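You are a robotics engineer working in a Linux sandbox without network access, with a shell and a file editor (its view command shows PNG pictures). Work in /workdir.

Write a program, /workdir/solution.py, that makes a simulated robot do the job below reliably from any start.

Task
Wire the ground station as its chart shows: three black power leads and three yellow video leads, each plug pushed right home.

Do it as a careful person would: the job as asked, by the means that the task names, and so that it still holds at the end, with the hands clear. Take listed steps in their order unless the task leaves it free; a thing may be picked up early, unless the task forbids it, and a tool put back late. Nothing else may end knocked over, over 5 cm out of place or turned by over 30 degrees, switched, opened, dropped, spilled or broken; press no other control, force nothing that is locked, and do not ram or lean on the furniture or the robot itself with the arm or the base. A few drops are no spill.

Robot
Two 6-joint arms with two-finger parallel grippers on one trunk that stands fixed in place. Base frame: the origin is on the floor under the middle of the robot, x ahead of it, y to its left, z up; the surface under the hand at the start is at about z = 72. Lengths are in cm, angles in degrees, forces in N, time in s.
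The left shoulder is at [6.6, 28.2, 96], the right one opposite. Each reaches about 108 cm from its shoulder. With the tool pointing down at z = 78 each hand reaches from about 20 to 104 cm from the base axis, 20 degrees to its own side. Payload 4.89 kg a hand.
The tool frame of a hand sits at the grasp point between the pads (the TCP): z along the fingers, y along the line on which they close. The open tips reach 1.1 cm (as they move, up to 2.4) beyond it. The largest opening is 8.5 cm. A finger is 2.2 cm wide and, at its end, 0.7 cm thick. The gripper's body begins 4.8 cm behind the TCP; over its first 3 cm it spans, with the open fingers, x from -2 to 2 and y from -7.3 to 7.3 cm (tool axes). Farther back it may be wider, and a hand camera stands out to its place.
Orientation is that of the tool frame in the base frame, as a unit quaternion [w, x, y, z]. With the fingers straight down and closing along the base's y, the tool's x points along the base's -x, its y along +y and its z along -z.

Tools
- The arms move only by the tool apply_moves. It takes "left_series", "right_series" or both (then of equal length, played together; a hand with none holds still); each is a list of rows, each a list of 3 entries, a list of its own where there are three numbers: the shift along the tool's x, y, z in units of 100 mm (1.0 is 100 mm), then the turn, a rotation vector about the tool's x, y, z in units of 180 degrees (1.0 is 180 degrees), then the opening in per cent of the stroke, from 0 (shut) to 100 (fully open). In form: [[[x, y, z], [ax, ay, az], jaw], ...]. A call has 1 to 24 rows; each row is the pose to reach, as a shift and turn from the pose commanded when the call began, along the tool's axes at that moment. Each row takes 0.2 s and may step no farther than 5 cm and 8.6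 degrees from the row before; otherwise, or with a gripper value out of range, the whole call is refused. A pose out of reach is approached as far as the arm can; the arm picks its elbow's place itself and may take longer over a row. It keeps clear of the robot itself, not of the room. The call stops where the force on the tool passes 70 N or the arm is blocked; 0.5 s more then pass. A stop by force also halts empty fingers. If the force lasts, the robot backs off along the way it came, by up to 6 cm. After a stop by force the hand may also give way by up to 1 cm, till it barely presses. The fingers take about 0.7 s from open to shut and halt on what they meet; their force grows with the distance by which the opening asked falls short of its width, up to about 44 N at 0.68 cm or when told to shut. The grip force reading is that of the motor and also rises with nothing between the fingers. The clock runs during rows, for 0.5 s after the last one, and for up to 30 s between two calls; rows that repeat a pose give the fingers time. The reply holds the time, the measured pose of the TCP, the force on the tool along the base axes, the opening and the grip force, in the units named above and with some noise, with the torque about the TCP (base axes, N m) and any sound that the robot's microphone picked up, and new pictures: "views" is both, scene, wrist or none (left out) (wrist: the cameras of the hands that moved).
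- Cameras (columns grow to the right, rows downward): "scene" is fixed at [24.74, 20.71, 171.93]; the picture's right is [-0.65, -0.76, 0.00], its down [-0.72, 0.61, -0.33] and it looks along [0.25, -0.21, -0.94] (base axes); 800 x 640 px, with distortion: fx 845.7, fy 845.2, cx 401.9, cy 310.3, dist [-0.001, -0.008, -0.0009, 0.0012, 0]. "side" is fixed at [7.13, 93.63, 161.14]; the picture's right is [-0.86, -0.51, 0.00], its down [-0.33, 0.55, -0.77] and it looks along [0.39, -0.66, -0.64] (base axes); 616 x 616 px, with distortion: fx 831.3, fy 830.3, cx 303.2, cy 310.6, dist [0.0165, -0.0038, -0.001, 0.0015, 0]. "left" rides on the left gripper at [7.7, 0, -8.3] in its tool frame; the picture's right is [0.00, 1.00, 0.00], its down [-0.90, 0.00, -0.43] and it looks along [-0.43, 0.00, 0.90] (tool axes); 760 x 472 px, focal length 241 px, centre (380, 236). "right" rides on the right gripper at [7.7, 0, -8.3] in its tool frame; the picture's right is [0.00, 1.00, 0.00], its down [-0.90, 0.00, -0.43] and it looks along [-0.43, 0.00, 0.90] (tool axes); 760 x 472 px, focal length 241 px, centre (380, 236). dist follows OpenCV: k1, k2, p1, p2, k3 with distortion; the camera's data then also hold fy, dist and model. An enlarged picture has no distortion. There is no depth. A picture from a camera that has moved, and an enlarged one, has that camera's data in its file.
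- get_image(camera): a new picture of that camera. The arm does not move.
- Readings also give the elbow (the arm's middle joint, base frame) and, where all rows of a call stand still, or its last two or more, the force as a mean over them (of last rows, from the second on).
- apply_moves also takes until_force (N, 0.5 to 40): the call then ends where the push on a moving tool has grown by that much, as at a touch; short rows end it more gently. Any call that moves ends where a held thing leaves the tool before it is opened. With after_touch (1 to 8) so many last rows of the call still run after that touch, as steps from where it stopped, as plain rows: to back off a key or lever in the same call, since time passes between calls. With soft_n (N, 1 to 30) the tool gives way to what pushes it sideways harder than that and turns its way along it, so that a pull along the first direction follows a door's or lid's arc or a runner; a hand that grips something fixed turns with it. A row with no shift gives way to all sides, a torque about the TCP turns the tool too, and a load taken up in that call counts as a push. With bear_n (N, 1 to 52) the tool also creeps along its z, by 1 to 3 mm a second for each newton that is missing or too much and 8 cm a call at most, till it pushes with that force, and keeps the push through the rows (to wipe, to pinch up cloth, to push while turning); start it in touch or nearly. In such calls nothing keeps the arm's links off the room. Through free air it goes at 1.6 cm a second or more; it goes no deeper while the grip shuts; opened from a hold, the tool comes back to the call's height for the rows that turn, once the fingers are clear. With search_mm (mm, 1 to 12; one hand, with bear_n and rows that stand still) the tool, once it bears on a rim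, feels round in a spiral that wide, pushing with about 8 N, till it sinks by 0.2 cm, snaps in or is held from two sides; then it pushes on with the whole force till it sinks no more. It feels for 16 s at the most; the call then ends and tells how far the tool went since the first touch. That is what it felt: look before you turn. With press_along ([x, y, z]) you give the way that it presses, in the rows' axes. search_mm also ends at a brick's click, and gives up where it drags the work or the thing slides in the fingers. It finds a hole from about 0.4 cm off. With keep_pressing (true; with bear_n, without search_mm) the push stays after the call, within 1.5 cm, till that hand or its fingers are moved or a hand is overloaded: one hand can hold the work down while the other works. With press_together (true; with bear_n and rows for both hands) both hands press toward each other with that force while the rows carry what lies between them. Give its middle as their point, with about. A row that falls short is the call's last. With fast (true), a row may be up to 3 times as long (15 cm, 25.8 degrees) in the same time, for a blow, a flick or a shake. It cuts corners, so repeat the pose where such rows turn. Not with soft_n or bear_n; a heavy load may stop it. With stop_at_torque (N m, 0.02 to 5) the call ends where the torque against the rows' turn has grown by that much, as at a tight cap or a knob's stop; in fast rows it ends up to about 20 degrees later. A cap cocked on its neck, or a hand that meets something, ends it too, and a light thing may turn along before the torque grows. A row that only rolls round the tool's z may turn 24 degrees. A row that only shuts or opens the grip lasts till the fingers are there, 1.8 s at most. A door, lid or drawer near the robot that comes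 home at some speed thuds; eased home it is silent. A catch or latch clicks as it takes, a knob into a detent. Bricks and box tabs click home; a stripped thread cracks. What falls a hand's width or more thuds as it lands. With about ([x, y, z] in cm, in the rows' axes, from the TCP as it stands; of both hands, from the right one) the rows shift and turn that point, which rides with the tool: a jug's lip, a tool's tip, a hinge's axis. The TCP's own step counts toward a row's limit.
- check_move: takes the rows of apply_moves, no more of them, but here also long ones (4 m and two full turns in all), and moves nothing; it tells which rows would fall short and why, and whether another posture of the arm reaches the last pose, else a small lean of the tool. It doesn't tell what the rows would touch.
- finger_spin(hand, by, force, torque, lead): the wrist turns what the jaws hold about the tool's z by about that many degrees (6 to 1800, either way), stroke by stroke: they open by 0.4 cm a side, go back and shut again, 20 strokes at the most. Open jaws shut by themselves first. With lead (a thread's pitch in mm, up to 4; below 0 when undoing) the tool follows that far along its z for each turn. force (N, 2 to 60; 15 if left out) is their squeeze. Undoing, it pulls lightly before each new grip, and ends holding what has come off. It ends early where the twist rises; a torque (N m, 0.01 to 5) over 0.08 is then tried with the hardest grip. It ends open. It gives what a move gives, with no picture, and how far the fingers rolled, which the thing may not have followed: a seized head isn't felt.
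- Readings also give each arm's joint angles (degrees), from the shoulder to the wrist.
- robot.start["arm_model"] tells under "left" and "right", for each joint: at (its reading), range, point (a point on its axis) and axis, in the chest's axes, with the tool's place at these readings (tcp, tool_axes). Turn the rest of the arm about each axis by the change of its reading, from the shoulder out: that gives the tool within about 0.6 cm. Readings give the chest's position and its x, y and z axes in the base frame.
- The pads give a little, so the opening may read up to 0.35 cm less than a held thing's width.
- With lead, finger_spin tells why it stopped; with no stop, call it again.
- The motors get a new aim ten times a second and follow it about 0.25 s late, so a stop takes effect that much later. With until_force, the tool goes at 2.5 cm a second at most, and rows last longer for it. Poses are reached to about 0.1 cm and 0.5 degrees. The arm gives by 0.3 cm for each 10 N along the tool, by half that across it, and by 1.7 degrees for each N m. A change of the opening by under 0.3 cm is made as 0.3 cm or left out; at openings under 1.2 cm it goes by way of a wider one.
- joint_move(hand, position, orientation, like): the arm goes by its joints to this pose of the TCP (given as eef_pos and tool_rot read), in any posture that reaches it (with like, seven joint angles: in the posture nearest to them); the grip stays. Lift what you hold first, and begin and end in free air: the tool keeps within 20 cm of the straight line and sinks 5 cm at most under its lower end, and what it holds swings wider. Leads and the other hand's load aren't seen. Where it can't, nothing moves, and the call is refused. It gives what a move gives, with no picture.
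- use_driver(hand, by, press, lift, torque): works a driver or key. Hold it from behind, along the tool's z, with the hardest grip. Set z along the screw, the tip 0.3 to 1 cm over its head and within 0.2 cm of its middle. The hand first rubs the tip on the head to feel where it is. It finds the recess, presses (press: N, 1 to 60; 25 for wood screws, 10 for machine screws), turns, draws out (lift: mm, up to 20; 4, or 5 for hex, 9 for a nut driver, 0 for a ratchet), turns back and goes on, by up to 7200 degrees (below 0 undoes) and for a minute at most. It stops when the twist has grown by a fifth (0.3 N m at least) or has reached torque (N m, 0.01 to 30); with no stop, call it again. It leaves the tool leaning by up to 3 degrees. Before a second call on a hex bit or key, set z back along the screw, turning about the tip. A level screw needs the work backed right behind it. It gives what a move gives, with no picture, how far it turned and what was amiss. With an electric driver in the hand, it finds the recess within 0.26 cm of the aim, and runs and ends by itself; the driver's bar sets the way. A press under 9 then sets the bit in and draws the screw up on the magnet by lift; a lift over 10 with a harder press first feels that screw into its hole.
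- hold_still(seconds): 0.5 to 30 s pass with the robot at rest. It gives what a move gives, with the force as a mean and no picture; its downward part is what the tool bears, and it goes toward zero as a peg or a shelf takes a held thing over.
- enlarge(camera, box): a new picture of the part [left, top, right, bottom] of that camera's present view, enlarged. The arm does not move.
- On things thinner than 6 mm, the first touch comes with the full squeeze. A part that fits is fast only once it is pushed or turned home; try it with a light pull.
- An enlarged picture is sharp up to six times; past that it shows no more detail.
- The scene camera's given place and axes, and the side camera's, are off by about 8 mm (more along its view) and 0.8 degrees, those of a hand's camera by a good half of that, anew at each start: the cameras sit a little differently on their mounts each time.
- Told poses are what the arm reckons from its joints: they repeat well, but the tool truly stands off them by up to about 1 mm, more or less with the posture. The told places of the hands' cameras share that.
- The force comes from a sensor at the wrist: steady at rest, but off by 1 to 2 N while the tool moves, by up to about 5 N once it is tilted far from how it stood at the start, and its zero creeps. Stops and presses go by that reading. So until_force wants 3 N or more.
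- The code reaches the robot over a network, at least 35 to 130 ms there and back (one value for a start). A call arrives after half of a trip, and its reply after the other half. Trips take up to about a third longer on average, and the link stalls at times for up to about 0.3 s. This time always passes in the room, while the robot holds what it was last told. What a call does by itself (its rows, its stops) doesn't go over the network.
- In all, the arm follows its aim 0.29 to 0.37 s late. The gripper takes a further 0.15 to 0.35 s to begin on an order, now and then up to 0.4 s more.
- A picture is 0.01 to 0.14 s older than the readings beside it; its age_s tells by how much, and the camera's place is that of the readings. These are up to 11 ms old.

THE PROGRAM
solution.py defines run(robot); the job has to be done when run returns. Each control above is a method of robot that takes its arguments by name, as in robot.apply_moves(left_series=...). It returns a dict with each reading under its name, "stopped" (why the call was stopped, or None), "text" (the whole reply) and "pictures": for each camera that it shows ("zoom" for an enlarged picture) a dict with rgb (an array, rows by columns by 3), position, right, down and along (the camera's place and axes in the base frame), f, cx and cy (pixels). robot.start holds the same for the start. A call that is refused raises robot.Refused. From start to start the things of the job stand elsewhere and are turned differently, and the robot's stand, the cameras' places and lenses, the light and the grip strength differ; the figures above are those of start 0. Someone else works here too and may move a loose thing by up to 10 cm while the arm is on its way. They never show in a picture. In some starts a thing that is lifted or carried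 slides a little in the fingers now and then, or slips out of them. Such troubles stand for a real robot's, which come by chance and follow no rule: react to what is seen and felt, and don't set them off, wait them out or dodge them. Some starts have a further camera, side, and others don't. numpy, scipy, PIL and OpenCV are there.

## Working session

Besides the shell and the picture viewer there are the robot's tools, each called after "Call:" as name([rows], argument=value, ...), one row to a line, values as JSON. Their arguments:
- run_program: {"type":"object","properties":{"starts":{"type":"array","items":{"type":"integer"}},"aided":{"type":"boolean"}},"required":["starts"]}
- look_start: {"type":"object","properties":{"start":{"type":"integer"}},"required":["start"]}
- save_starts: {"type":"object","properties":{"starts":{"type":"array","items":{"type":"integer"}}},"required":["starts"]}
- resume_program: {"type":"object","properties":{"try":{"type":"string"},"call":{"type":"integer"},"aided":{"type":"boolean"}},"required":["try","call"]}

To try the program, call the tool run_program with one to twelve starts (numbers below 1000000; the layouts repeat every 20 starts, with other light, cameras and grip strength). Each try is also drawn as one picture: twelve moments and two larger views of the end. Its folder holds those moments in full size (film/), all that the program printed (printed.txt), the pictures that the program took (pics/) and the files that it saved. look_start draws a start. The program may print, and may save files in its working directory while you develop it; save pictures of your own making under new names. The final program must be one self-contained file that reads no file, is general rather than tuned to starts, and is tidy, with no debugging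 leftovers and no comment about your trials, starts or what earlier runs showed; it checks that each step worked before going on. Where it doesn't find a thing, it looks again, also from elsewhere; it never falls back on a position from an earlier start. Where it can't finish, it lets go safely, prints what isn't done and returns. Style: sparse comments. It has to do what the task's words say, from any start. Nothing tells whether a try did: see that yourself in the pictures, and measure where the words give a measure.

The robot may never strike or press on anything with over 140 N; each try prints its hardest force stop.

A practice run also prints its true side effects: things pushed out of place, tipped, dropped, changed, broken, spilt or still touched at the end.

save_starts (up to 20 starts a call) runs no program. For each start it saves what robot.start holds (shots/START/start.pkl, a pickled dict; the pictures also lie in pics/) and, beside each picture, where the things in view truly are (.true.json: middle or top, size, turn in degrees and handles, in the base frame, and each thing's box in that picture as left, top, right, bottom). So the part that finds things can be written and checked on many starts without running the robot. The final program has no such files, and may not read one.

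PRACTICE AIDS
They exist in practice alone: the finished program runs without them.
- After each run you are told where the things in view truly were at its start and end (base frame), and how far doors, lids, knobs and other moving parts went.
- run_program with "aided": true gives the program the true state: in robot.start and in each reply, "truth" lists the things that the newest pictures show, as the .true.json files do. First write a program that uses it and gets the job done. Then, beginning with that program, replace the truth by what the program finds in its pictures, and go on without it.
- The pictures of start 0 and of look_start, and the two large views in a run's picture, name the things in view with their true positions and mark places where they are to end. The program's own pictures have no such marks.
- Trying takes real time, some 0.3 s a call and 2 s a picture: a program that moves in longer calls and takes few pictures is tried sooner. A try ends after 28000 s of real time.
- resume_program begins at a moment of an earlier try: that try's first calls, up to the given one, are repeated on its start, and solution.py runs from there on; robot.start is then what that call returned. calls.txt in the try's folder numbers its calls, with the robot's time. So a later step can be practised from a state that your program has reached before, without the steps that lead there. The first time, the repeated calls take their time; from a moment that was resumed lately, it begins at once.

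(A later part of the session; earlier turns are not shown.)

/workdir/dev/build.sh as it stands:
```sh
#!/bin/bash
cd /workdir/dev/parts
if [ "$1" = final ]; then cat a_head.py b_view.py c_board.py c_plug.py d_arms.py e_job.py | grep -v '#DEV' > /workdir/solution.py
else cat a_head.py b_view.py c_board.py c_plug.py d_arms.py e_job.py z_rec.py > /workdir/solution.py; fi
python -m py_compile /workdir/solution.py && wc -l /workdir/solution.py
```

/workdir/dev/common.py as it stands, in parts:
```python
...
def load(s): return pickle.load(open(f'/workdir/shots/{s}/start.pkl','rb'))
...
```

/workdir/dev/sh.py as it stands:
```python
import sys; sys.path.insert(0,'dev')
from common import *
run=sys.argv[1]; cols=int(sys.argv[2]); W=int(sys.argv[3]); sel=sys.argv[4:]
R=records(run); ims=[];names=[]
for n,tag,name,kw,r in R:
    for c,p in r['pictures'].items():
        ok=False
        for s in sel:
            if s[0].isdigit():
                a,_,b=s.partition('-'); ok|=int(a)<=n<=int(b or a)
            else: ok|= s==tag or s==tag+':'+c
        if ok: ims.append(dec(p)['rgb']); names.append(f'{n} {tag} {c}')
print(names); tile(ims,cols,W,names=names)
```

Call:
resume_program(try="037_start270872", call=353, aided=true)

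```text
start 270872: the program ran to its end; ended at 1151 s after 105 calls; force stops 0; side effects: none; picture: runs/040_start270872/film.png
truly, at the start (base frame, cm): power lead middle [36.9, 25.6, 72.0]; power plug middle [40.9, 16.0, 72.6], turned 32.0 degrees; power plug middle [43.8, 17.8, 72.6], turned 32.0 degrees; power lead middle [46.4, 19.8, 72.2]; power plug middle [45.3, 9.2, 72.6], turned -141.0 degrees; power plug middle [48.6, 10.0, 72.6], turned -102.0 degrees; power lead middle [59.2, 26.9, 72.2]; power plug middle [54.9, 18.2, 72.6], turned -175.0 degrees; power plug middle [57.7, 16.4, 72.6], turned -41.0 degrees; video lead middle [43.3, -14.9, 72.3]; video plug middle [39.8, -4.8, 72.6], turned -24.0 degrees; video plug middle [43.2, -4.3, 72.6], turned -136.0 degrees; video lead middle [50.4, -1.2, 72.3]; video plug middle [53.3, 9.0, 72.6], turned -59.0 degrees; video plug middle [56.4, 7.5, 72.6], turned -171.0 degrees; video lead middle [55.8, -16.6, 72.3]
truly, at the end (base frame, cm): power lead middle [36.9, 25.6, 72.0]; power plug middle [40.9, 16.0, 72.6], turned 32.0 degrees; power plug middle [43.8, 17.8, 72.6], turned 32.0 degrees; power lead middle [46.4, 19.8, 72.2]; power plug middle [45.3, 9.2, 72.6], turned -141.0 degrees; power plug middle [48.6, 10.0, 72.6], turned -102.0 degrees; power lead middle [62.6, 14.4, 77.2]; power plug middle [65.4, 9.3, 76.8], turned 55.0 degrees; power plug middle [65.6, 17.5, 76.8], turned -17.0 degrees; video lead middle [65.6, 12.5, 78.0]; video plug middle [70.6, 17.5, 76.6], turned 81.0 degrees; video plug middle [71.7, 9.3, 76.6], turned -97.0 degrees; video lead middle [67.5, 15.0, 79.9]; video plug middle [70.6, 25.5, 76.6], turned 96.0 degrees; video plug middle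 [71.7, 4.5, 76.6], turned -110.0 degrees; video lead middle [65.1, -1.5, 82.1]
advance: the plug did not go into blue 5 V
advance: a cord was caught in the fingers
```

```bash
cd /workdir; cat runs/040_start270872/log.txt | cut -c1-170; python dev/sh.py 040_start270872 4 440 1-105
```

```text
   0 t=    0 r=   7 LEAD power blue 5 V hub 5 V
   5 t=  888 r=  39 TROUBLE advance the plug did not go into blue 5 V
  13 t=  910 r=  87    [draw_out] heard: pop
  15 t=  919 r= 135    [withdraw] stopped in row 16 (right hand): the force on the tool changed by as much as was asked; the commanded pose now 
  15 t=  919 r= 135 caught right [-0.88 4.62 12.54]
  16 t=  924 r= 151    [withdraw] stopped in row 23 (right hand): the force on the tool changed by as much as was asked; the commanded pose now 
  19 t=  930 r= 165 TROUBLE advance a cord was caught in the fingers
  38 t=  998 r= 344 hanging right [-18.35 -2.83 5.85] [-0.28 0.16 -0.95] (0.95, 0.92, 0.80)
  40 t= 1003 r= 354 close slant 36.23 toward 0.23 [0.87] [-0.03 -0.01 -0.03] 0.90
  43 t= 1006 r= 361 grasp right [0.03 -0.07 0.03] 1.00 1.25
  55 t= 1029 r= 425 hanging left [-17.15 -5.48 4.72] [0.02 -0.71 -0.70] (0.73, 0.76, 0.94)
  63 t= 1049 r= 466 hanging left [-16.89 -6.53 11.35] [0.33 -0.60 -0.73] (0.53, 0.66, 0.89)
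  65 t= 1053 r= 471 close slant 15.00 toward -42.77 [0.87] [-0.03 -0.02 0.04] 0.89
  68 t= 1055 r= 474 grasp left [0.00 -0.09 0.00] 0.93 1.25
  74 t= 1069 r= 498 grasp right [0.03 0.04 0.04] 0.99 1.20
  74 t= 1069 r= 498 socket hub 5 V [-0.02 0.01 0.00]
  78 t= 1080 r= 540    [seat] heard: snap
  79 t= 1080 r= 544 pushed [0.00 0.02 -0.05] True
  82 t= 1084 r= 556 gap hub 5 V -0.06
  90 t= 1113 r= 630 grasp left [0.01 0.01 0.05] 0.98 1.25
  90 t= 1113 r= 630 socket blue 5 V None
  94 t= 1126 r= 670    [seat] heard: snap
  95 t= 1127 r= 672 pushed [0.07 -0.02 -0.25] True
  98 t= 1130 r= 682 gap blue 5 V 0.02
 105 t= 1150 r= 721 truth ((p, [-0.10 4.77 1.32], 0), (p, [0.09 12.97 1.32], 0), (v, [5.09 12.97 1.12], 0), (v, [6.20 4.77 1.12], 1), (v, [5.08 20.97 1.12], 0), (v, [6.20
 105 t= 1150 r= 721 Counter({'snap': 2, 'pop': 0})
['3 seat zoom', '5 seat zoom', '34 watch zoom', '36 watch zoom', '38 watch zoom', '40 close_on zoom', '43 close_on zoom', '51 watch zoom', '53 watch zoom', '55 watch zoom', '59 watch zoom', '61 watch zoom', '63 watch zoom', '65 close_on zoom', '68 close_on zoom', '74 seat zoom', '82 measure zoom', '90 seat zoom', '98 measure zoom', '104 wire scene', '105  scene']
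```

View /workdir/dev/m0.png

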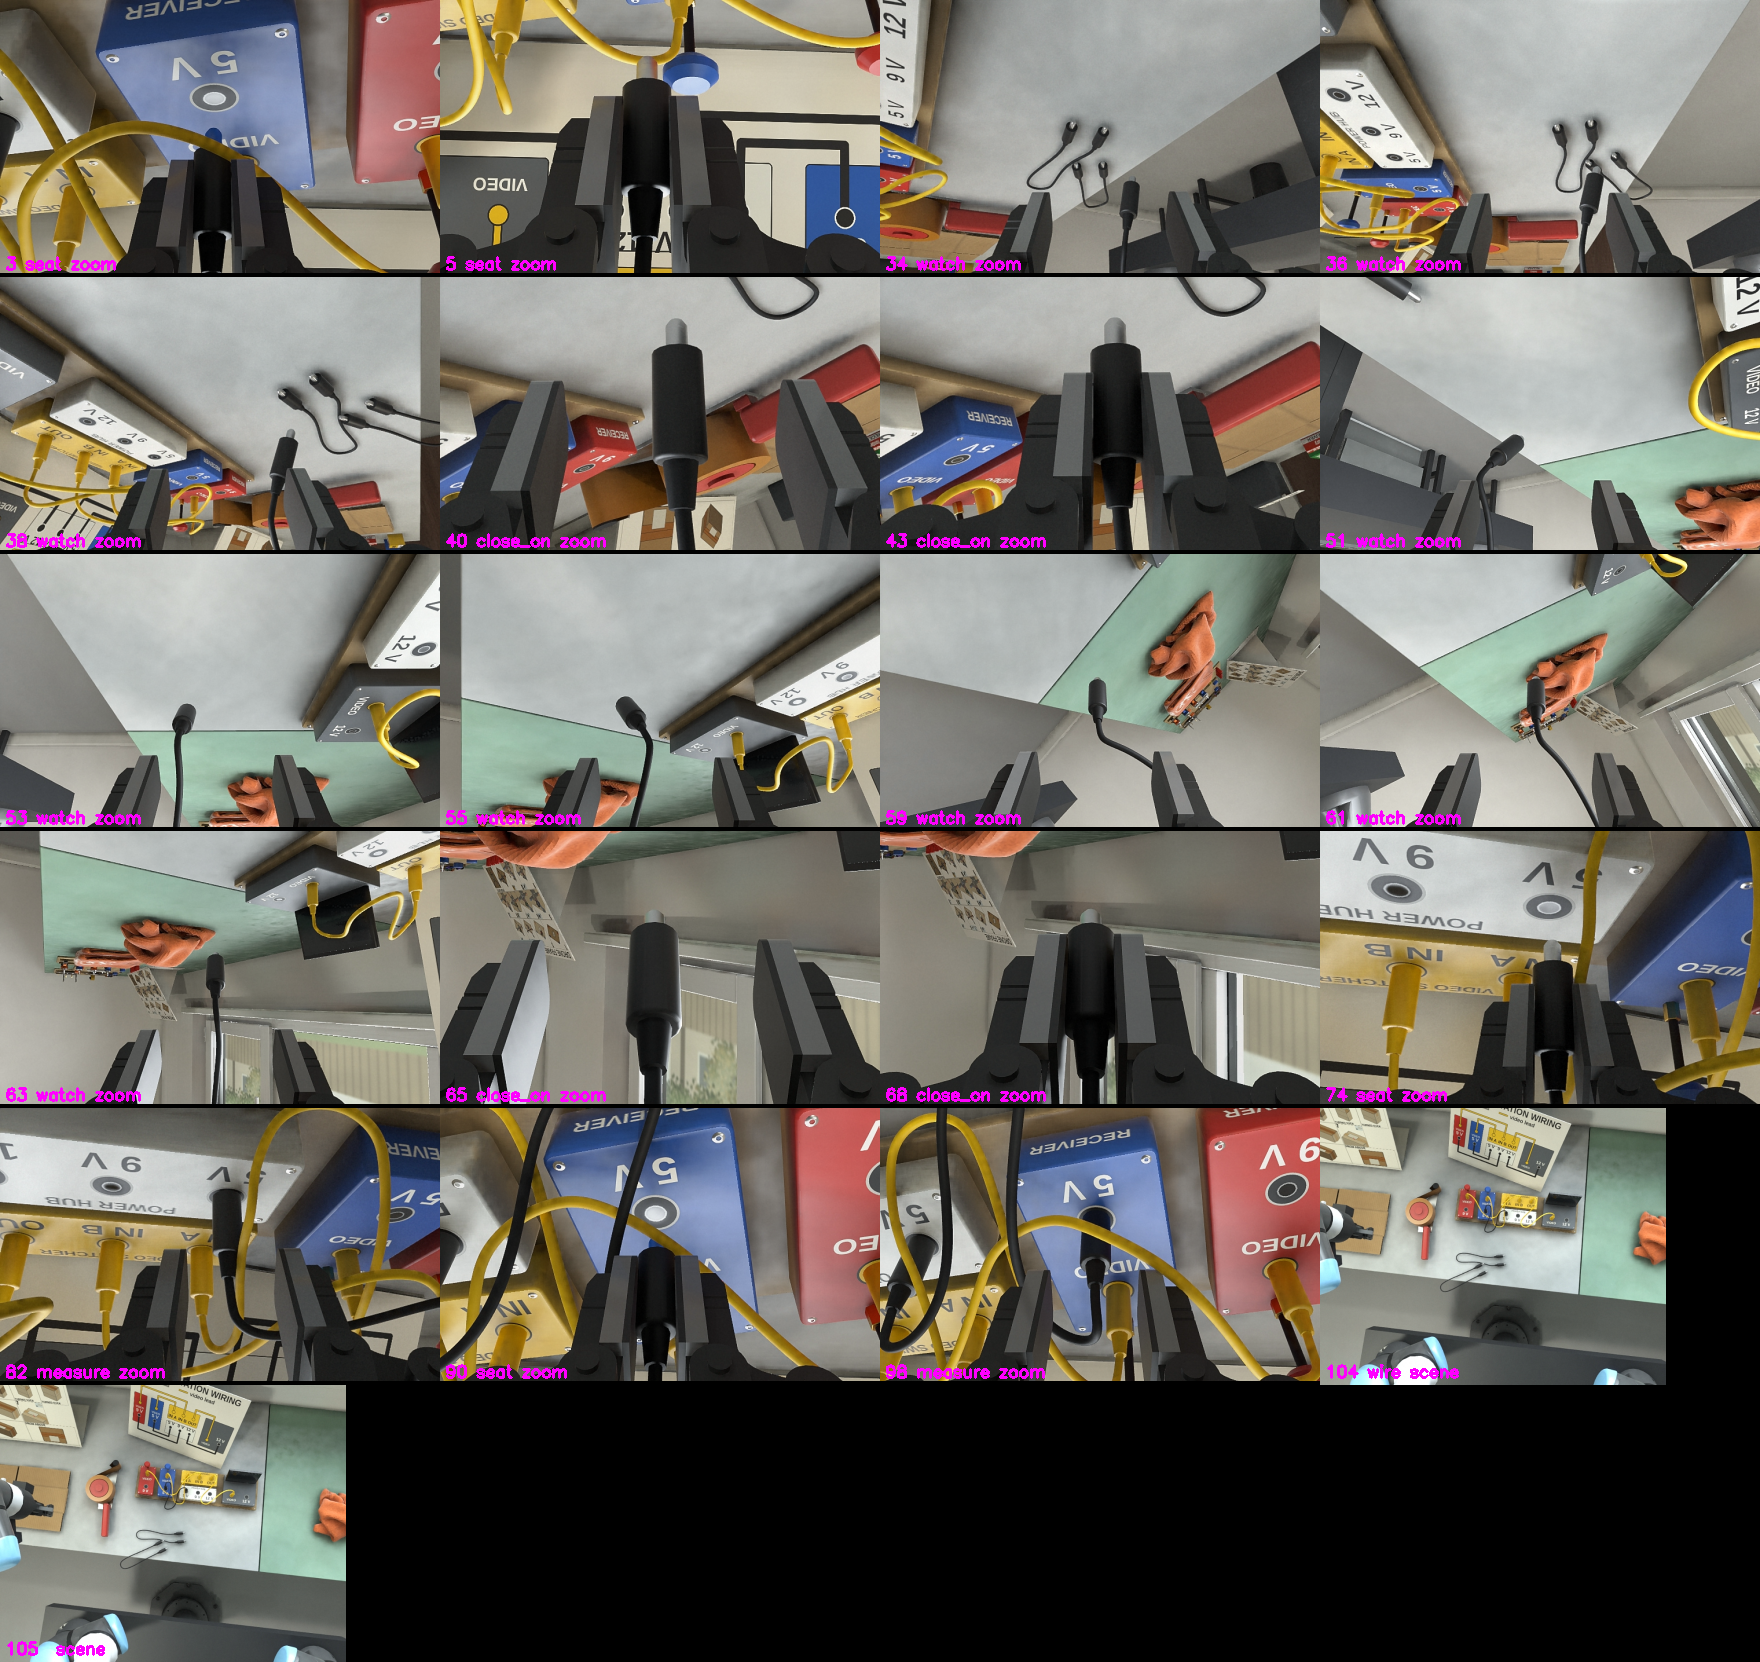

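```bash
cd /workdir; python - <<'EOF'
import glob,pickle,re,numpy as np
L={}
for f in glob.glob('dev/cal_0*.pkl'):
    s=int(re.search(r'start(\d+)',f).group(1)); c=pickle.load(open(f,'rb'))
    try: o,y=c['boards']['right']
    except Exception as e: continue
    L.setdefault(s%20,[]).append((*o[:2],y))
for k in sorted(L):
    a=np.array(L[k]); print(k,len(a),a.mean(0).round(1),a.std(0).round(1), 'spot base y', (a[:,1].mean()+np.clip(-a[:,1].mean(),-10,-5)).round(1))
EOF
dev/build.sh final; cp -r dev/parts dev/parts_v9; cp solution.py dev/final_v4.py; awk 'length>120' solution.py | wc -l; grep -n 'DEV\|dev(\|note(' solution.py; diff dev/final_v3.py solution.py
```

```text
0 7 [60.4 -0.5  0.1] [0.1 0.1 0.2] spot base y -5.5
1 3 [65.3 -0.6 -0. ] [0.  0.  0.1] spot base y -5.6
2 6 [70.4 -0.4  0. ] [0.1 0.1 0.2] spot base y -5.4
3 3 [ 55.4 -10.5   0.2] [0.1 0.  0.2] spot base y -15.5
4 4 [55.4  4.5  0.1] [0.  0.1 0.1] spot base y -0.5
5 8 [70.3  4.5  0.1] [0.1 0.1 0.1] spot base y -0.5
6 8 [60.4  9.5 -0. ] [0.1 0.1 0.1] spot base y 0.0
7 6 [65.3 -5.5 -0.1] [0.  0.  0.1] spot base y -10.5
8 4 [70.4  4.5 -0.1] [0.1 0.1 0.1] spot base y -0.5
9 4 [60.4 -0.5 -0. ] [0.  0.1 0.1] spot base y -5.5
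10 4 [65.4 -0.5 -0. ] [0.1 0.  0.1] spot base y -5.5
11 5 [55.4 -0.4 -0.1] [0.1 0.1 0.1] spot base y -5.4
12 5 [65.5  4.4 -0. ] [0.1 0.1 0.1] spot base y -0.6
13 6 [70.5  9.5  0. ] [0.1 0.1 0.1] spot base y 0.0
14 5 [ 65.4 -10.4   0.1] [0.1 0.1 0.2] spot base y -15.4
15 5 [65.4 -0.5 -0.1] [0.1 0.1 0.1] spot base y -5.5
16 5 [55.4 -5.5  0.1] [0.1 0.1 0.2] spot base y -10.5
17 7 [65.4  9.5 -0.1] [0.1 0.1 0.1] spot base y 0.0
18 5 [60.4  4.5 -0.1] [0.1 0.1 0. ] spot base y -0.5
19 8 [70.4 -0.5  0. ] [0.1 0.1 0.1] spot base y -5.5
1270 /workdir/solution.py
0
744,745c744,745
<         """Places round the point before the board where plugs are taken as they hang."""
<         return self.board.at(-15, np.clip(-self.board.origin[1], -10, 10) + aside, height)
---
>         """Places round the point where plugs are taken as they hang, to the right of the loops seated first."""
>         return self.board.at(-15, np.clip(-self.board.origin[1], -10, -5) + aside, height)
801a802,813
>     def withdraw(self, hand):
>         """Lifts a held plug away from the seated cords; if one of them is caught in the fingers, lets go."""
>         arms = self.arms
>         x, y, z = self.board.local(arms.pose(hand)[0])
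>         height = 24 if x > -8 else 11
>         if not self.seated or z > height - 1 or arms.feel(hand, self.raised(hand, height), 4, CREEP):
>             return
>         arms.feel(hand, (self.board.at(-10, y, 7), arms.pose(hand)[1]), 4, CREEP)
>         self.release(hand, 4.0)
>         self.rise(hand, 18)
>         raise Trouble("a cord was caught in the fingers")
> 
962a975,976
>         for hand in HANDS:
>             self.withdraw(hand)
1055,1057c1069,1073
<         if plug.score > least_score:
<             self.held[hand] = plug.within(pose)
<         return 0.15 < (self.held[hand].shoulder - FINGER_CORNER) @ self.held[hand].axis < 1.5
---
>         hold = plug.within(pose) if plug.score > least_score else self.held[hand]
>         if not 0.15 < (hold.shoulder - FINGER_CORNER) @ hold.axis < 1.5:
>             return False
>         self.held[hand] = hold
>         return True
1080a1097,1100
>         def approach():
>             arms.go(hand, above(4, -1), above(1.2), speed=12)
>             return arms.zoom(hand, socket + UP * 2, 3.2)
> 
1083,1086c1103,1109
<             arms.go(hand, above(4, -1), above(1.2), speed=12)
<             view = arms.zoom(hand, socket + UP * 2, 3.2)
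<             if not self.check_grasp(hand, lead.kind, view, 0.5 if attempt else 0.8):
<                 break
---
>             view, least_score = approach(), 0.5 if attempt else 0.8
>             if not self.check_grasp(hand, lead.kind, view, least_score):
>                 # Down there a cord may hide the plug's front.
>                 arms.go(hand, above(4, -1), above(9, -1), speed=12)
>                 if not self.check_grasp(hand, lead.kind, arms.zoom(hand, socket + UP * 11, 4), least_score):
>                     break
>                 view = approach()
1140a1164
>         self.withdraw(hand)
```

Call:
run_program(starts=[401003,412014,423016,434007,445012,456011,467000,478019,489009,490015,501001,512005])

```text
start 401003: the program ran to its end; ended at 1467 s after 554 calls; force stops 0; side effects: none; picture: runs/041_start401003/film.png
truly, at the start (base frame, cm): power lead middle [33.2, 12.1, 72.4]; power plug middle [31.0, 1.9, 72.6], turned 1.0 degrees; power plug middle [34.7, 1.6, 72.6], turned 162.0 degrees; power lead middle [33.1, 4.7, 72.3]; power plug middle [35.3, -5.4, 72.6], turned -150.0 degrees; power plug middle [38.4, -4.2, 72.6], turned -9.0 degrees; power lead middle [48.5, 6.5, 72.3]; power plug middle [46.0, -3.6, 72.6], turned -91.0 degrees; power plug middle [49.4, -3.8, 72.6], turned -97.0 degrees; video lead middle [34.5, -28.6, 72.3]; video plug middle [31.7, -18.4, 72.6], turned -28.0 degrees; video plug middle [35.0, -18.0, 72.6], turned -140.0 degrees; video lead middle [40.0, -25.8, 72.3]; video plug middle [38.3, -15.3, 72.6], turned -30.0 degrees; video plug middle [41.7, -15.3, 72.6], turned -151.0 degrees; video lead middle [44.1, -32.9, 72.3]
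truly, at the end (base frame, cm): power lead middle [54.9, -22.5, 86.3]; power plug middle [55.8, -30.0, 76.8], turned 110.0 degrees; power plug middle [55.4, -15.3, 76.8], turned -85.0 degrees; power lead middle [52.0, 0.0, 82.4]; power plug middle [55.4, -10.5, 76.8], turned 89.0 degrees; power plug middle [55.6, 10.5, 76.8], turned -62.0 degrees; power lead middle [54.2, -2.3, 86.6]; power plug middle [55.4, -5.7, 76.8], turned 92.0 degrees; power plug middle [55.6, 2.5, 76.8], turned -74.0 degrees; video lead middle [59.3, -0.1, 84.7]; video plug middle [60.6, 10.5, 76.6], turned 82.0 degrees; video plug middle [61.7, -10.5, 76.6], turned -98.0 degrees; video lead middle [56.2, -2.8, 79.4]; video plug middle [60.6, 2.5, 76.6], turned 102.0 degrees; video plug middle [61.7, -5.7, 76.6], turned -121.0 degrees; video lead middle [55.6, -16.8, 79.3]

start 412014: the program ran to its end; ended at 2202 s after 826 calls; force stops 0; side effects: none; picture: runs/041_start412014/film.png
truly, at the start (base frame, cm): power lead middle [41.5, 12.9, 72.3]; power plug middle [42.6, 2.6, 72.6], turned -90.0 degrees; power plug middle [45.8, 3.5, 72.6], turned -64.0 degrees; power lead middle [47.8, 2.6, 72.5]; power plug middle [47.5, -7.7, 72.6], turned -173.0 degrees; power plug middle [50.8, -7.3, 72.6], turned -170.0 degrees; power lead middle [53.2, 2.6, 72.3]; power plug middle [56.0, -7.4, 72.6], turned -72.0 degrees; power plug middle [59.1, -6.0, 72.6], turned -51.0 degrees; video lead middle [40.2, -32.3, 72.4]; video plug middle [42.0, -21.3, 72.6], turned 164.0 degrees; video plug middle [46.4, -23.8, 72.6], turned 151.0 degrees; video lead middle [45.3, -24.9, 72.3]; video plug middle [44.2, -14.8, 72.6], turned 173.0 degrees; video plug middle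 [47.7, -14.2, 72.6], turned -26.0 degrees; video lead middle [59.0, -25.5, 72.2]
truly, at the end (base frame, cm): power lead middle [70.3, 0.1, 80.7]; power plug middle [65.6, 10.5, 76.8], turned -77.0 degrees; power plug middle [65.4, -10.5, 76.8], turned 95.0 degrees; power lead middle [71.0, -21.7, 82.4]; power plug middle [65.8, -30.0, 76.8], turned -41.0 degrees; power plug middle [65.4, -15.3, 76.8], turned 123.0 degrees; power lead middle [61.5, -1.1, 77.2]; power plug middle [65.4, -5.7, 76.8], turned 75.0 degrees; power plug middle [65.6, 2.5, 76.8], turned -46.0 degrees; video lead middle [75.4, 0.5, 80.6]; video plug middle [71.7, -10.5, 76.6], turned -56.0 degrees; video plug middle [70.6, 10.5, 76.6], turned 121.0 degrees; video lead middle [76.6, -2.4, 79.4]; video plug middle [71.7, -5.7, 76.6], turned -108.0 degrees; video plug middle [70.6, 2.5, 76.6], turned 54.0 degrees; video lead middle [64.9, -16.6, 78.9]
advance: a cord was caught in the fingers
advance: the left hand fell short of its goal
advance: the left hand fell short of its goal
advance: the left hand fell short of its goal
advance: the left hand fell short of its goal
advance: the left hand fell short of its goal
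advance: the left hand fell short of its goal
advance: the left hand fell short of its goal
advance: the left hand fell short of its goal
advance: the left hand fell short of its goal
advance: the left hand fell short of its goal
advance: the left hand fell short of its goal
advance: the left hand fell short of its goal
advance: the left hand fell short of its goal
advance: the left hand fell short of its goal
advance: the left hand fell short of its goal
advance: the left hand fell short of its goal
advance: the fingers did not close on one plug
advance: the fingers did not close on one plug
advance: the fingers did not close on one plug

start 423016: the program ran to its end; ended at 1402 s after 564 calls; force stops 0; side effects: none; picture: runs/041_start423016/film.png
truly, at the start (base frame, cm): power lead middle [35.8, 21.3, 72.3]; power plug middle [31.5, 11.8, 72.6], turned -102.0 degrees; power plug middle [34.8, 10.9, 72.6], turned -108.0 degrees; power lead middle [40.9, 13.1, 72.3]; power plug middle [37.9, 3.2, 72.6], turned -94.0 degrees; power plug middle [41.3, 2.7, 72.6], turned -100.0 degrees; power lead middle [48.2, 7.2, 72.3]; power plug middle [47.2, -3.2, 72.6], turned -83.0 degrees; power plug middle [50.6, -2.9, 72.6], turned -89.0 degrees; video lead middle [39.0, -27.9, 72.3]; video plug middle [32.1, -19.8, 72.6], turned 9.0 degrees; video plug middle [35.1, -18.1, 72.6], turned -138.0 degrees; video lead middle [35.5, -15.4, 72.7]; video plug middle [38.2, -5.3, 72.6], turned 169.0 degrees; video plug middle [41.2, -6.7, 72.6], turned 172.0 degrees; video lead middle [49.2, -23.4, 72.2]
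truly, at the end (base frame, cm): power lead middle [54.4, 4.9, 85.0]; power plug middle [55.4, -5.5, 76.8], turned 107.0 degrees; power plug middle [55.6, 15.5, 76.8], turned -87.0 degrees; power lead middle [60.8, -16.9, 82.4]; power plug middle [55.4, -10.3, 76.8], turned -70.0 degrees; power plug middle [55.8, -25.0, 76.8], turned 130.0 degrees; power lead middle [52.8, 2.6, 85.8]; power plug middle [55.4, -0.7, 76.8], turned 88.0 degrees; power plug middle [55.6, 7.5, 76.8], turned -68.0 degrees; video lead middle [57.5, -12.5, 83.0]; video plug middle [61.7, -10.3, 76.6], turned 78.0 degrees; video plug middle [55.8, -19.0, 76.6], turned -94.0 degrees; video lead middle [65.1, 4.8, 79.4]; video plug middle [61.7, -5.5, 76.6], turned -101.0 degrees; video plug middle [60.6, 15.5, 76.6], turned 44.0 degrees; video lead middle [56.4, 2.1, 80.2]

start 434007: the program ran to its end; ended at 1435 s after 565 calls; force stops 0; side effects: none; picture: runs/041_start434007/film.png
truly, at the start (base frame, cm): power lead middle [40.1, 10.3, 72.3]; power plug middle [40.9, 0.0, 72.6], turned -73.0 degrees; power plug middle [44.2, 0.8, 72.6], turned -79.0 degrees; power lead middle [48.7, 14.5, 72.3]; power plug middle [47.6, 4.2, 72.6], turned -84.0 degrees; power plug middle [51.0, 4.3, 72.6], turned -90.0 degrees; power lead middle [57.7, 9.3, 72.3]; power plug middle [56.8, -1.1, 72.6], turned -82.0 degrees; power plug middle [60.2, -0.8, 72.6], turned -88.0 degrees; video lead middle [40.9, -29.9, 72.3]; video plug middle [39.7, -19.3, 72.6], turned -37.0 degrees; video plug middle [43.1, -19.5, 72.6], turned -149.0 degrees; video lead middle [50.6, -20.1, 72.3]; video plug middle [47.9, -9.9, 72.6], turned -28.0 degrees; video plug middle [51.3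, -9.5, 72.6], turned -140.0 degrees; video lead middle [57.9, -20.2, 72.3]
truly, at the end (base frame, cm): power lead middle [64.3, 4.9, 85.0]; power plug middle [65.5, -5.5, 76.8], turned 98.0 degrees; power plug middle [65.6, 15.5, 76.8], turned -81.0 degrees; power lead middle [61.0, -17.5, 81.1]; power plug middle [65.8, -25.0, 76.8], turned 78.0 degrees; power plug middle [65.4, -10.3, 76.8], turned -65.0 degrees; power lead middle [62.6, 2.7, 85.8]; power plug middle [65.4, -0.7, 76.8], turned 89.0 degrees; power plug middle [65.6, 7.5, 76.8], turned -72.0 degrees; video lead middle [65.9, 2.5, 78.8]; video plug middle [70.6, 7.5, 76.6], turned 71.0 degrees; video plug middle [71.7, -0.7, 76.6], turned -91.0 degrees; video lead middle [67.3, 4.7, 79.9]; video plug middle [70.6, 15.5, 76.6], turned 104.0 degrees; video plug middle [71.7, -5.5, 76.6], turned -120.0 degrees; video lead middle [64.9, -11.7, 79.0]

start 445012: the program ran to its end; ended at 1438 s after 563 calls; force stops 0; side effects: none; picture: runs/041_start445012/film.png
truly, at the start (base frame, cm): power lead middle [36.9, 25.6, 72.0]; power plug middle [40.9, 16.0, 72.6], turned 32.0 degrees; power plug middle [43.8, 17.8, 72.6], turned 32.0 degrees; power lead middle [46.4, 19.8, 72.2]; power plug middle [45.3, 9.2, 72.6], turned -141.0 degrees; power plug middle [48.6, 10.0, 72.6], turned -102.0 degrees; power lead middle [59.2, 26.9, 72.2]; power plug middle [54.9, 18.2, 72.6], turned -175.0 degrees; power plug middle [57.7, 16.4, 72.6], turned -41.0 degrees; video lead middle [43.3, -14.9, 72.3]; video plug middle [39.8, -4.8, 72.6], turned -24.0 degrees; video plug middle [43.2, -4.3, 72.6], turned -136.0 degrees; video lead middle [50.4, -1.2, 72.3]; video plug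 middle [53.3, 9.0, 72.6], turned -59.0 degrees; video plug middle [56.4, 7.5, 72.6], turned -171.0 degrees; video lead middle [55.8, -16.6, 72.3]
truly, at the end (base frame, cm): power lead middle [68.5, 15.5, 83.6]; power plug middle [65.4, 4.5, 76.8], turned 144.0 degrees; power plug middle [65.6, 25.5, 76.8], turned -90.0 degrees; power lead middle [67.0, -7.3, 86.1]; power plug middle [65.8, -15.0, 76.8], turned 115.0 degrees; power plug middle [65.4, -0.3, 76.8], turned -109.0 degrees; power lead middle [61.8, 13.4, 79.1]; power plug middle [65.4, 9.3, 76.8], turned 18.0 degrees; power plug middle [65.6, 17.5, 76.8], turned -56.0 degrees; video lead middle [68.6, -3.9, 86.6]; video plug middle [71.7, -0.3, 76.6], turned 69.0 degrees; video plug middle [65.8, -9.0, 76.6], turned -86.0 degrees; video lead middle [66.3, 12.2, 79.0]; video plug middle [70.6, 17.5, 76.6], turned 101.0 degrees; video plug middle [71.7, 9.3, 76.6], turned -122.0 degrees; video lead middle [66.6, 15.1, 79.7]

start 456011: the program ran to its end; ended at 1434 s after 579 calls; force stops 0; side effects: none; picture: runs/041_start456011/film.png
truly, at the start (base frame, cm): power lead middle [32.7, 21.5, 72.3]; power plug middle [30.4, 11.3, 72.6], turned -90.0 degrees; power plug middle [33.8, 11.2, 72.6], turned -96.0 degrees; power lead middle [40.0, 13.9, 72.4]; power plug middle [35.3, 4.6, 72.6], turned 168.0 degrees; power plug middle [38.5, 3.7, 72.6], turned 156.0 degrees; power lead middle [43.1, 12.9, 72.3]; power plug middle [44.3, 2.6, 72.6], turned 11.0 degrees; power plug middle [47.4, 3.4, 72.6], turned 12.0 degrees; video lead middle [28.2, -22.0, 72.2]; video plug middle [31.7, -12.0, 72.6], turned 152.0 degrees; video plug middle [34.7, -13.6, 72.6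], turned 149.0 degrees; video lead middle [35.2, -14.9, 72.3]; video plug middle [34.1, -4.3, 72.6], turned -98.0 degrees; video plug middle [37.5, -4.5, 72.6], turned -95.0 degrees; video lead middle [49.6, -23.5, 72.2]
truly, at the end (base frame, cm): power lead middle [55.1, -12.6, 86.3]; power plug middle [55.8, -20.0, 76.8], turned 106.0 degrees; power plug middle [55.4, -5.3, 76.8], turned -86.0 degrees; power lead middle [59.2, 9.4, 83.4]; power plug middle [55.4, -0.5, 76.8], turned -118.0 degrees; power plug middle [55.6, 20.5, 76.8], turned 51.0 degrees; power lead middle [53.5, 8.0, 86.4]; power plug middle [55.4, 4.3, 76.8], turned 95.0 degrees; power plug middle [55.6, 12.5, 76.8], turned -75.0 degrees; video lead middle [58.6, 9.5, 83.9]; video plug middle [60.6, 20.5, 76.6], turned 82.0 degrees; video plug middle [61.7, -0.5, 76.6], turned -102.0 degrees; video lead middle [64.2, 9.1, 86.0]; video plug middle [60.6, 12.5, 76.6], turned 72.0 degrees; video plug middle [61.7, 4.3, 76.6], turned -103.0 degrees; video lead middle [56.2, -7.4, 79.3]

start 467000: the program ran to its end; ended at 1417 s after 553 calls; force stops 0; side effects: none; picture: runs/041_start467000/film.png
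truly, at the start (base frame, cm): power lead middle [39.0, 26.1, 72.3]; power plug middle [36.0, 16.2, 72.6], turned -159.0 degrees; power plug middle [39.1, 15.6, 72.6], turned -118.0 degrees; power lead middle [43.0, 12.2, 72.3]; power plug middle [43.3, 1.8, 72.6], turned -128.0 degrees; power plug middle [46.7, 2.5, 72.6], turned -30.0 degrees; power lead middle [54.3, 15.9, 72.2]; power plug middle [51.5, 6.2, 72.6], turned -103.0 degrees; power plug middle [54.8, 5.3, 72.6], turned -38.0 degrees; video lead middle [37.5, -11.2, 72.3]; video plug middle [35.3, -0.8, 72.6], turned -31.0 degrees; video plug middle [38.7, -0.6, 72.6], turned -143.0 degrees; video lead middle [43.7, -15.7, 72.3]; video plug middle [43.4, -5.1, 72.6], turned -42.0 degrees; video plug middle [46.8, -5.5, 72.6], turned -154.0 degrees; video lead middle [53.3, -12.7, 72.2]
truly, at the end (base frame, cm): power lead middle [63.6, 10.5, 83.5]; power plug middle [60.4, -0.5, 76.8], turned 151.0 degrees; power plug middle [60.6, 20.5, 76.8], turned -133.0 degrees; power lead middle [65.8, -12.1, 82.1]; power plug middle [60.4, -5.3, 76.8], turned -72.0 degrees; power plug middle [60.8, -20.0, 77.0], turned 132.0 degrees; power lead middle [58.1, 7.2, 85.9]; power plug middle [60.4, 4.3, 76.8], turned 90.0 degrees; power plug middle [60.6, 12.5, 76.8], turned -55.0 degrees; video lead middle [68.4, -12.6, 82.6]; video plug middle [60.8, -14.0, 76.6], turned -111.0 degrees; video plug middle [66.7, -5.3, 76.6], turned 54.0 degrees; video lead middle [70.2, 9.7, 79.9]; video plug middle [66.7, -0.5, 76.6], turned -111.0 degrees; video plug middle [65.6, 20.5, 76.6], turned 51.0 degrees; video lead middle [61.2, 7.1, 80.1]

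start 478019: the program ran to its end; ended at 1463 s after 568 calls; force stops 0; side effects: none; picture: runs/041_start478019/film.png
truly, at the start (base frame, cm): power lead middle [44.3, 14.5, 72.2]; power plug middle [45.3, 4.2, 72.6], turned 5.0 degrees; power plug middle [48.6, 5.1, 72.6], turned -5.0 degrees; power lead middle [51.6, 21.4, 72.3]; power plug middle [52.9, 11.1, 72.6], turned -99.0 degrees; power plug middle [56.2, 12.1, 72.6], turned 8.0 degrees; power lead middle [58.2, 12.1, 72.2]; power plug middle [56.8, 1.6, 72.6], turned -149.0 degrees; power plug middle [60.0, 2.8, 72.6], turned -19.0 degrees; video lead middle [44.7, -20.0, 72.3]; video plug middle [45.2, -9.4, 72.6], turned -60.0 degrees; video plug middle [48.5, -10.1, 72.6], turned -159.0 degrees; video lead middle [55.5, -19.0, 72.3]; video plug middle [52.9, -8.7, 72.6], turned -68.0 degrees; video plug middle [56.3, -8.4, 72.6], turned -101.0 degrees; video lead middle [61.5, -16.0, 72.3]
truly, at the end (base frame, cm): power lead middle [68.7, 10.0, 84.6]; power plug middle [70.4, -0.5, 76.8], turned 94.0 degrees; power plug middle [70.6, 20.5, 76.8], turned -77.0 degrees; power lead middle [75.6, -11.9, 82.5]; power plug middle [70.4, -5.3, 76.8], turned -73.0 degrees; power plug middle [70.8, -20.0, 76.8], turned 130.0 degrees; power lead middle [76.5, 7.6, 82.4]; power plug middle [70.6, 12.5, 76.8], turned -20.0 degrees; power plug middle [70.4, 4.3, 76.8], turned 57.0 degrees; video lead middle [72.8, -7.4, 83.1]; video plug middle [76.7, -5.3, 76.6], turned 69.0 degrees; video plug middle [70.8, -14.0, 76.6], turned -91.0 degrees; video lead middle [81.8, 7.9, 80.0]; video plug middle [76.7, 4.3, 76.6], turned -106.0 degrees; video plug middle [75.6, 12.5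, 76.6], turned 49.0 degrees; video lead middle [72.2, 10.3, 78.9]

start 489009: the program ran to its end; ended at 1404 s after 558 calls; force stops 0; side effects: none; picture: runs/041_start489009/film.png
truly, at the start (base frame, cm): power lead middle [36.7, 15.2, 72.3]; power plug middle [34.9, 4.9, 72.6], turned -87.0 degrees; power plug middle [38.3, 4.9, 72.6], turned -93.0 degrees; power lead middle [46.4, 13.8, 72.3]; power plug middle [42.6, 4.2, 72.6], turned -99.0 degrees; power plug middle [45.9, 3.4, 72.6], turned -105.0 degrees; power lead middle [54.0, 14.2, 72.3]; power plug middle [52.4, 3.9, 72.6], turned -136.0 degrees; power plug middle [55.8, 4.0, 72.6], turned -2.0 degrees; video lead middle [39.6, -21.9, 72.3]; video plug middle [35.5, -12.1, 72.6], turned -58.0 degrees; video plug middle [38.8, -11.3, 72.6], turned -128.0 degrees; video lead middle [42.0, -13.2, 72.2]; video plug middle [39.7, -2.7, 72.6], turned -15.0 degrees; video plug middle [43.0, -3.0, 72.6], turned -168.0 degrees; video lead middle [54.1, -19.0, 72.2]
truly, at the end (base frame, cm): power lead middle [58.9, 9.9, 84.8]; power plug middle [60.4, -0.5, 76.8], turned 96.0 degrees; power plug middle [60.6, 20.5, 76.8], turned -79.0 degrees; power lead middle [65.9, -12.0, 82.3]; power plug middle [60.4, -5.3, 76.8], turned -74.0 degrees; power plug middle [60.8, -20.0, 76.8], turned 131.0 degrees; power lead middle [57.1, 7.8, 85.4]; power plug middle [60.4, 4.3, 76.8], turned 82.0 degrees; power plug middle [60.6, 12.5, 76.8], turned -65.0 degrees; video lead middle [71.6, 7.4, 82.6]; video plug middle [65.6, 12.5, 76.6], turned 35.0 degrees; video plug middle [66.7, 4.3, 76.6], turned -51.0 degrees; video lead middle [65.0, 9.8, 85.0]; video plug middle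 [65.6, 20.5, 76.6], turned 82.0 degrees; video plug middle [66.7, -0.5, 76.6], turned -87.0 degrees; video lead middle [60.2, -6.5, 79.1]

start 490015: the program ran to its end; ended at 1507 s after 604 calls; force stops 0; side effects: none; picture: runs/041_start490015/film.png
truly, at the start (base frame, cm): power lead middle [39.5, 15.2, 72.3]; power plug middle [41.0, 4.8, 72.6], turned 7.0 degrees; power plug middle [42.3, 5.6, 72.6], turned -61.0 degrees; power lead middle [54.3, 24.4, 72.3]; power plug middle [49.9, 15.0, 72.6], turned -131.0 degrees; power plug middle [53.2, 14.0, 72.6], turned -91.0 degrees; power lead middle [47.6, 11.1, 72.3]; power plug middle [50.5, 1.2, 72.6], turned -145.0 degrees; power plug middle [53.6, 2.5, 72.6], turned -27.0 degrees; video lead middle [38.2, -18.4, 72.2]; video plug middle [41.2, -8.2, 72.6], turned 154.0 degrees; video plug middle [44.2, -9.7, 72.6], turned 155.0 degrees; video lead middle [50.6, -17.1, 72.3]; video plug middle [48.8, -6.6, 72.6], turned -34.0 degrees; video plug middle [52.2, -6.6, 72.6], turned -146.0 degrees; video lead middle [58.7, -23.3, 72.3]
truly, at the end (base frame, cm): power lead middle [61.5, -12.6, 78.8]; power plug middle [65.8, -20.0, 76.8], turned 69.0 degrees; power plug middle [65.4, -5.3, 76.8], turned -57.0 degrees; power lead middle [69.7, 10.3, 81.5]; power plug middle [65.6, 20.5, 76.8], turned -72.0 degrees; power plug middle [65.4, -0.5, 76.8], turned 128.0 degrees; power lead middle [71.2, 9.4, 80.8]; power plug middle [65.6, 12.5, 76.8], turned -62.0 degrees; power plug middle [65.4, 4.3, 76.8], turned 127.0 degrees; video lead middle [65.1, -6.8, 79.0]; video plug middle [71.7, -5.3, 76.6], turned 117.0 degrees; video plug middle [65.8, -14.0, 76.6], turned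 -128.0 degrees; video lead middle [66.4, 7.1, 79.2]; video plug middle [70.6, 12.5, 76.6], turned 101.0 degrees; video plug middle [71.7, 4.3, 76.6], turned -117.0 degrees; video lead middle [67.3, 9.8, 79.8]
advance: the fingers did not close on one plug
advance: the fingers did not close on one plug

start 501001: the program ran to its end; ended at 1449 s after 574 calls; force stops 0; side effects: none; picture: runs/041_start501001/film.png
truly, at the start (base frame, cm): power lead middle [38.8, 16.6, 72.2]; power plug middle [40.5, 6.4, 72.6], turned 19.0 degrees; power plug middle [43.7, 7.5, 72.6], turned 19.0 degrees; power lead middle [55.3, 25.9, 72.3]; power plug middle [53.2, 15.7, 72.6], turned -48.0 degrees; power plug middle [56.8, 15.5, 72.6], turned 164.0 degrees; power lead middle [57.0, 12.6, 72.3]; power plug middle [52.7, 3.1, 72.6], turned -174.0 degrees; power plug middle [56.0, 2.2, 72.6], turned -114.0 degrees; video lead middle [40.0, -21.3, 72.3]; video plug middle [39.9, -10.6, 72.6], turned -42.0 degrees; video plug middle [43.3, -11.2, 72.6], turned -155.0 degrees; video lead middle [48.8, -13.5, 72.3]; video plug middle [44.8, -3.6, 72.6], turned -21.0 degrees; video plug middle [48.1, -2.9, 72.6], turned -133.0 degrees; video lead middle [59.0, -15.7, 72.2]
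truly, at the end (base frame, cm): power lead middle [67.7, 10.4, 84.5]; power plug middle [65.5, -0.5, 76.8], turned 134.0 degrees; power plug middle [65.7, 20.5, 76.8], turned -93.0 degrees; power lead middle [70.9, -13.4, 81.9]; power plug middle [65.5, -5.3, 76.9], turned -130.0 degrees; power plug middle [65.9, -20.0, 76.8], turned 74.0 degrees; power lead middle [71.1, 9.5, 80.8]; power plug middle [65.6, 12.5, 76.8], turned -73.0 degrees; power plug middle [65.4, 4.3, 76.8], turned 129.0 degrees; video lead middle [67.2, 10.1, 80.3]; video plug middle [70.6, 20.5, 76.6], turned 69.0 degrees; video plug middle [71.7, -0.5, 76.6], turned -88.0 degrees; video lead middle [76.8, 7.9, 79.8]; video plug middle [71.7, 4.3, 76.6], turned -104.0 degrees; video plug middle [70.6, 12.5, 76.6], turned 51.0 degrees; video lead middle [65.7, -6.8, 79.3]

start 512005: the program ran to its end; ended at 1564 s after 610 calls; force stops 0; side effects: none; picture: runs/041_start512005/film.png
truly, at the start (base frame, cm): power lead middle [50.7, 19.5, 72.3]; power plug middle [46.0, 9.8, 72.6], turned -20.0 degrees; power plug middle [49.5, 9.5, 72.6], turned -31.0 degrees; power lead middle [56.0, 26.1, 72.3]; power plug middle [53.0, 16.3, 72.7], turned 57.0 degrees; power plug middle [56.2, 15.7, 72.6], turned -29.0 degrees; power lead middle [60.0, 16.8, 72.2]; power plug middle [60.5, 6.2, 72.6], turned -121.0 degrees; power plug middle [63.6, 7.4, 72.6], turned 0.0 degrees; video lead middle [50.0, -14.7, 72.3]; video plug middle [45.5, -5.0, 72.6], turned 14.0 degrees; video plug middle [48.8, -4.2, 72.6], turned 16.0 degrees; video lead middle [50.4, -18.6, 72.5]; video plug middle [53.1, -8.0, 72.6], turned -16.0 degrees; video plug middle [57.8, -10.8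, 72.6], turned -27.0 degrees; video lead middle [64.0, -17.6, 72.2]
truly, at the end (base frame, cm): power lead middle [75.7, -8.1, 82.3]; power plug middle [70.4, -0.3, 76.8], turned -127.0 degrees; power plug middle [70.8, -15.0, 76.8], turned 67.0 degrees; power lead middle [74.3, 15.5, 82.9]; power plug middle [70.6, 25.5, 76.8], turned -61.0 degrees; power plug middle [70.4, 4.5, 76.8], turned 130.0 degrees; power lead middle [68.1, 12.8, 86.2]; power plug middle [70.4, 9.3, 76.8], turned 83.0 degrees; power plug middle [70.6, 17.5, 76.8], turned -81.0 degrees; video lead middle [78.3, -7.9, 82.4]; video plug middle [76.7, -0.3, 76.6], turned -128.0 degrees; video plug middle [70.8, -9.0, 76.6], turned 57.0 degrees; video lead middle [71.7, 12.8, 84.7]; video plug middle [75.6, 17.5, 76.6], turned 74.0 degrees; video plug middle [76.7, 9.3, 76.6], turned -108.0 degrees; video lead middle [73.8, 15.0, 83.8]
advance: the fingers did not close on one plug
advance: the fingers did not close on one plug
```

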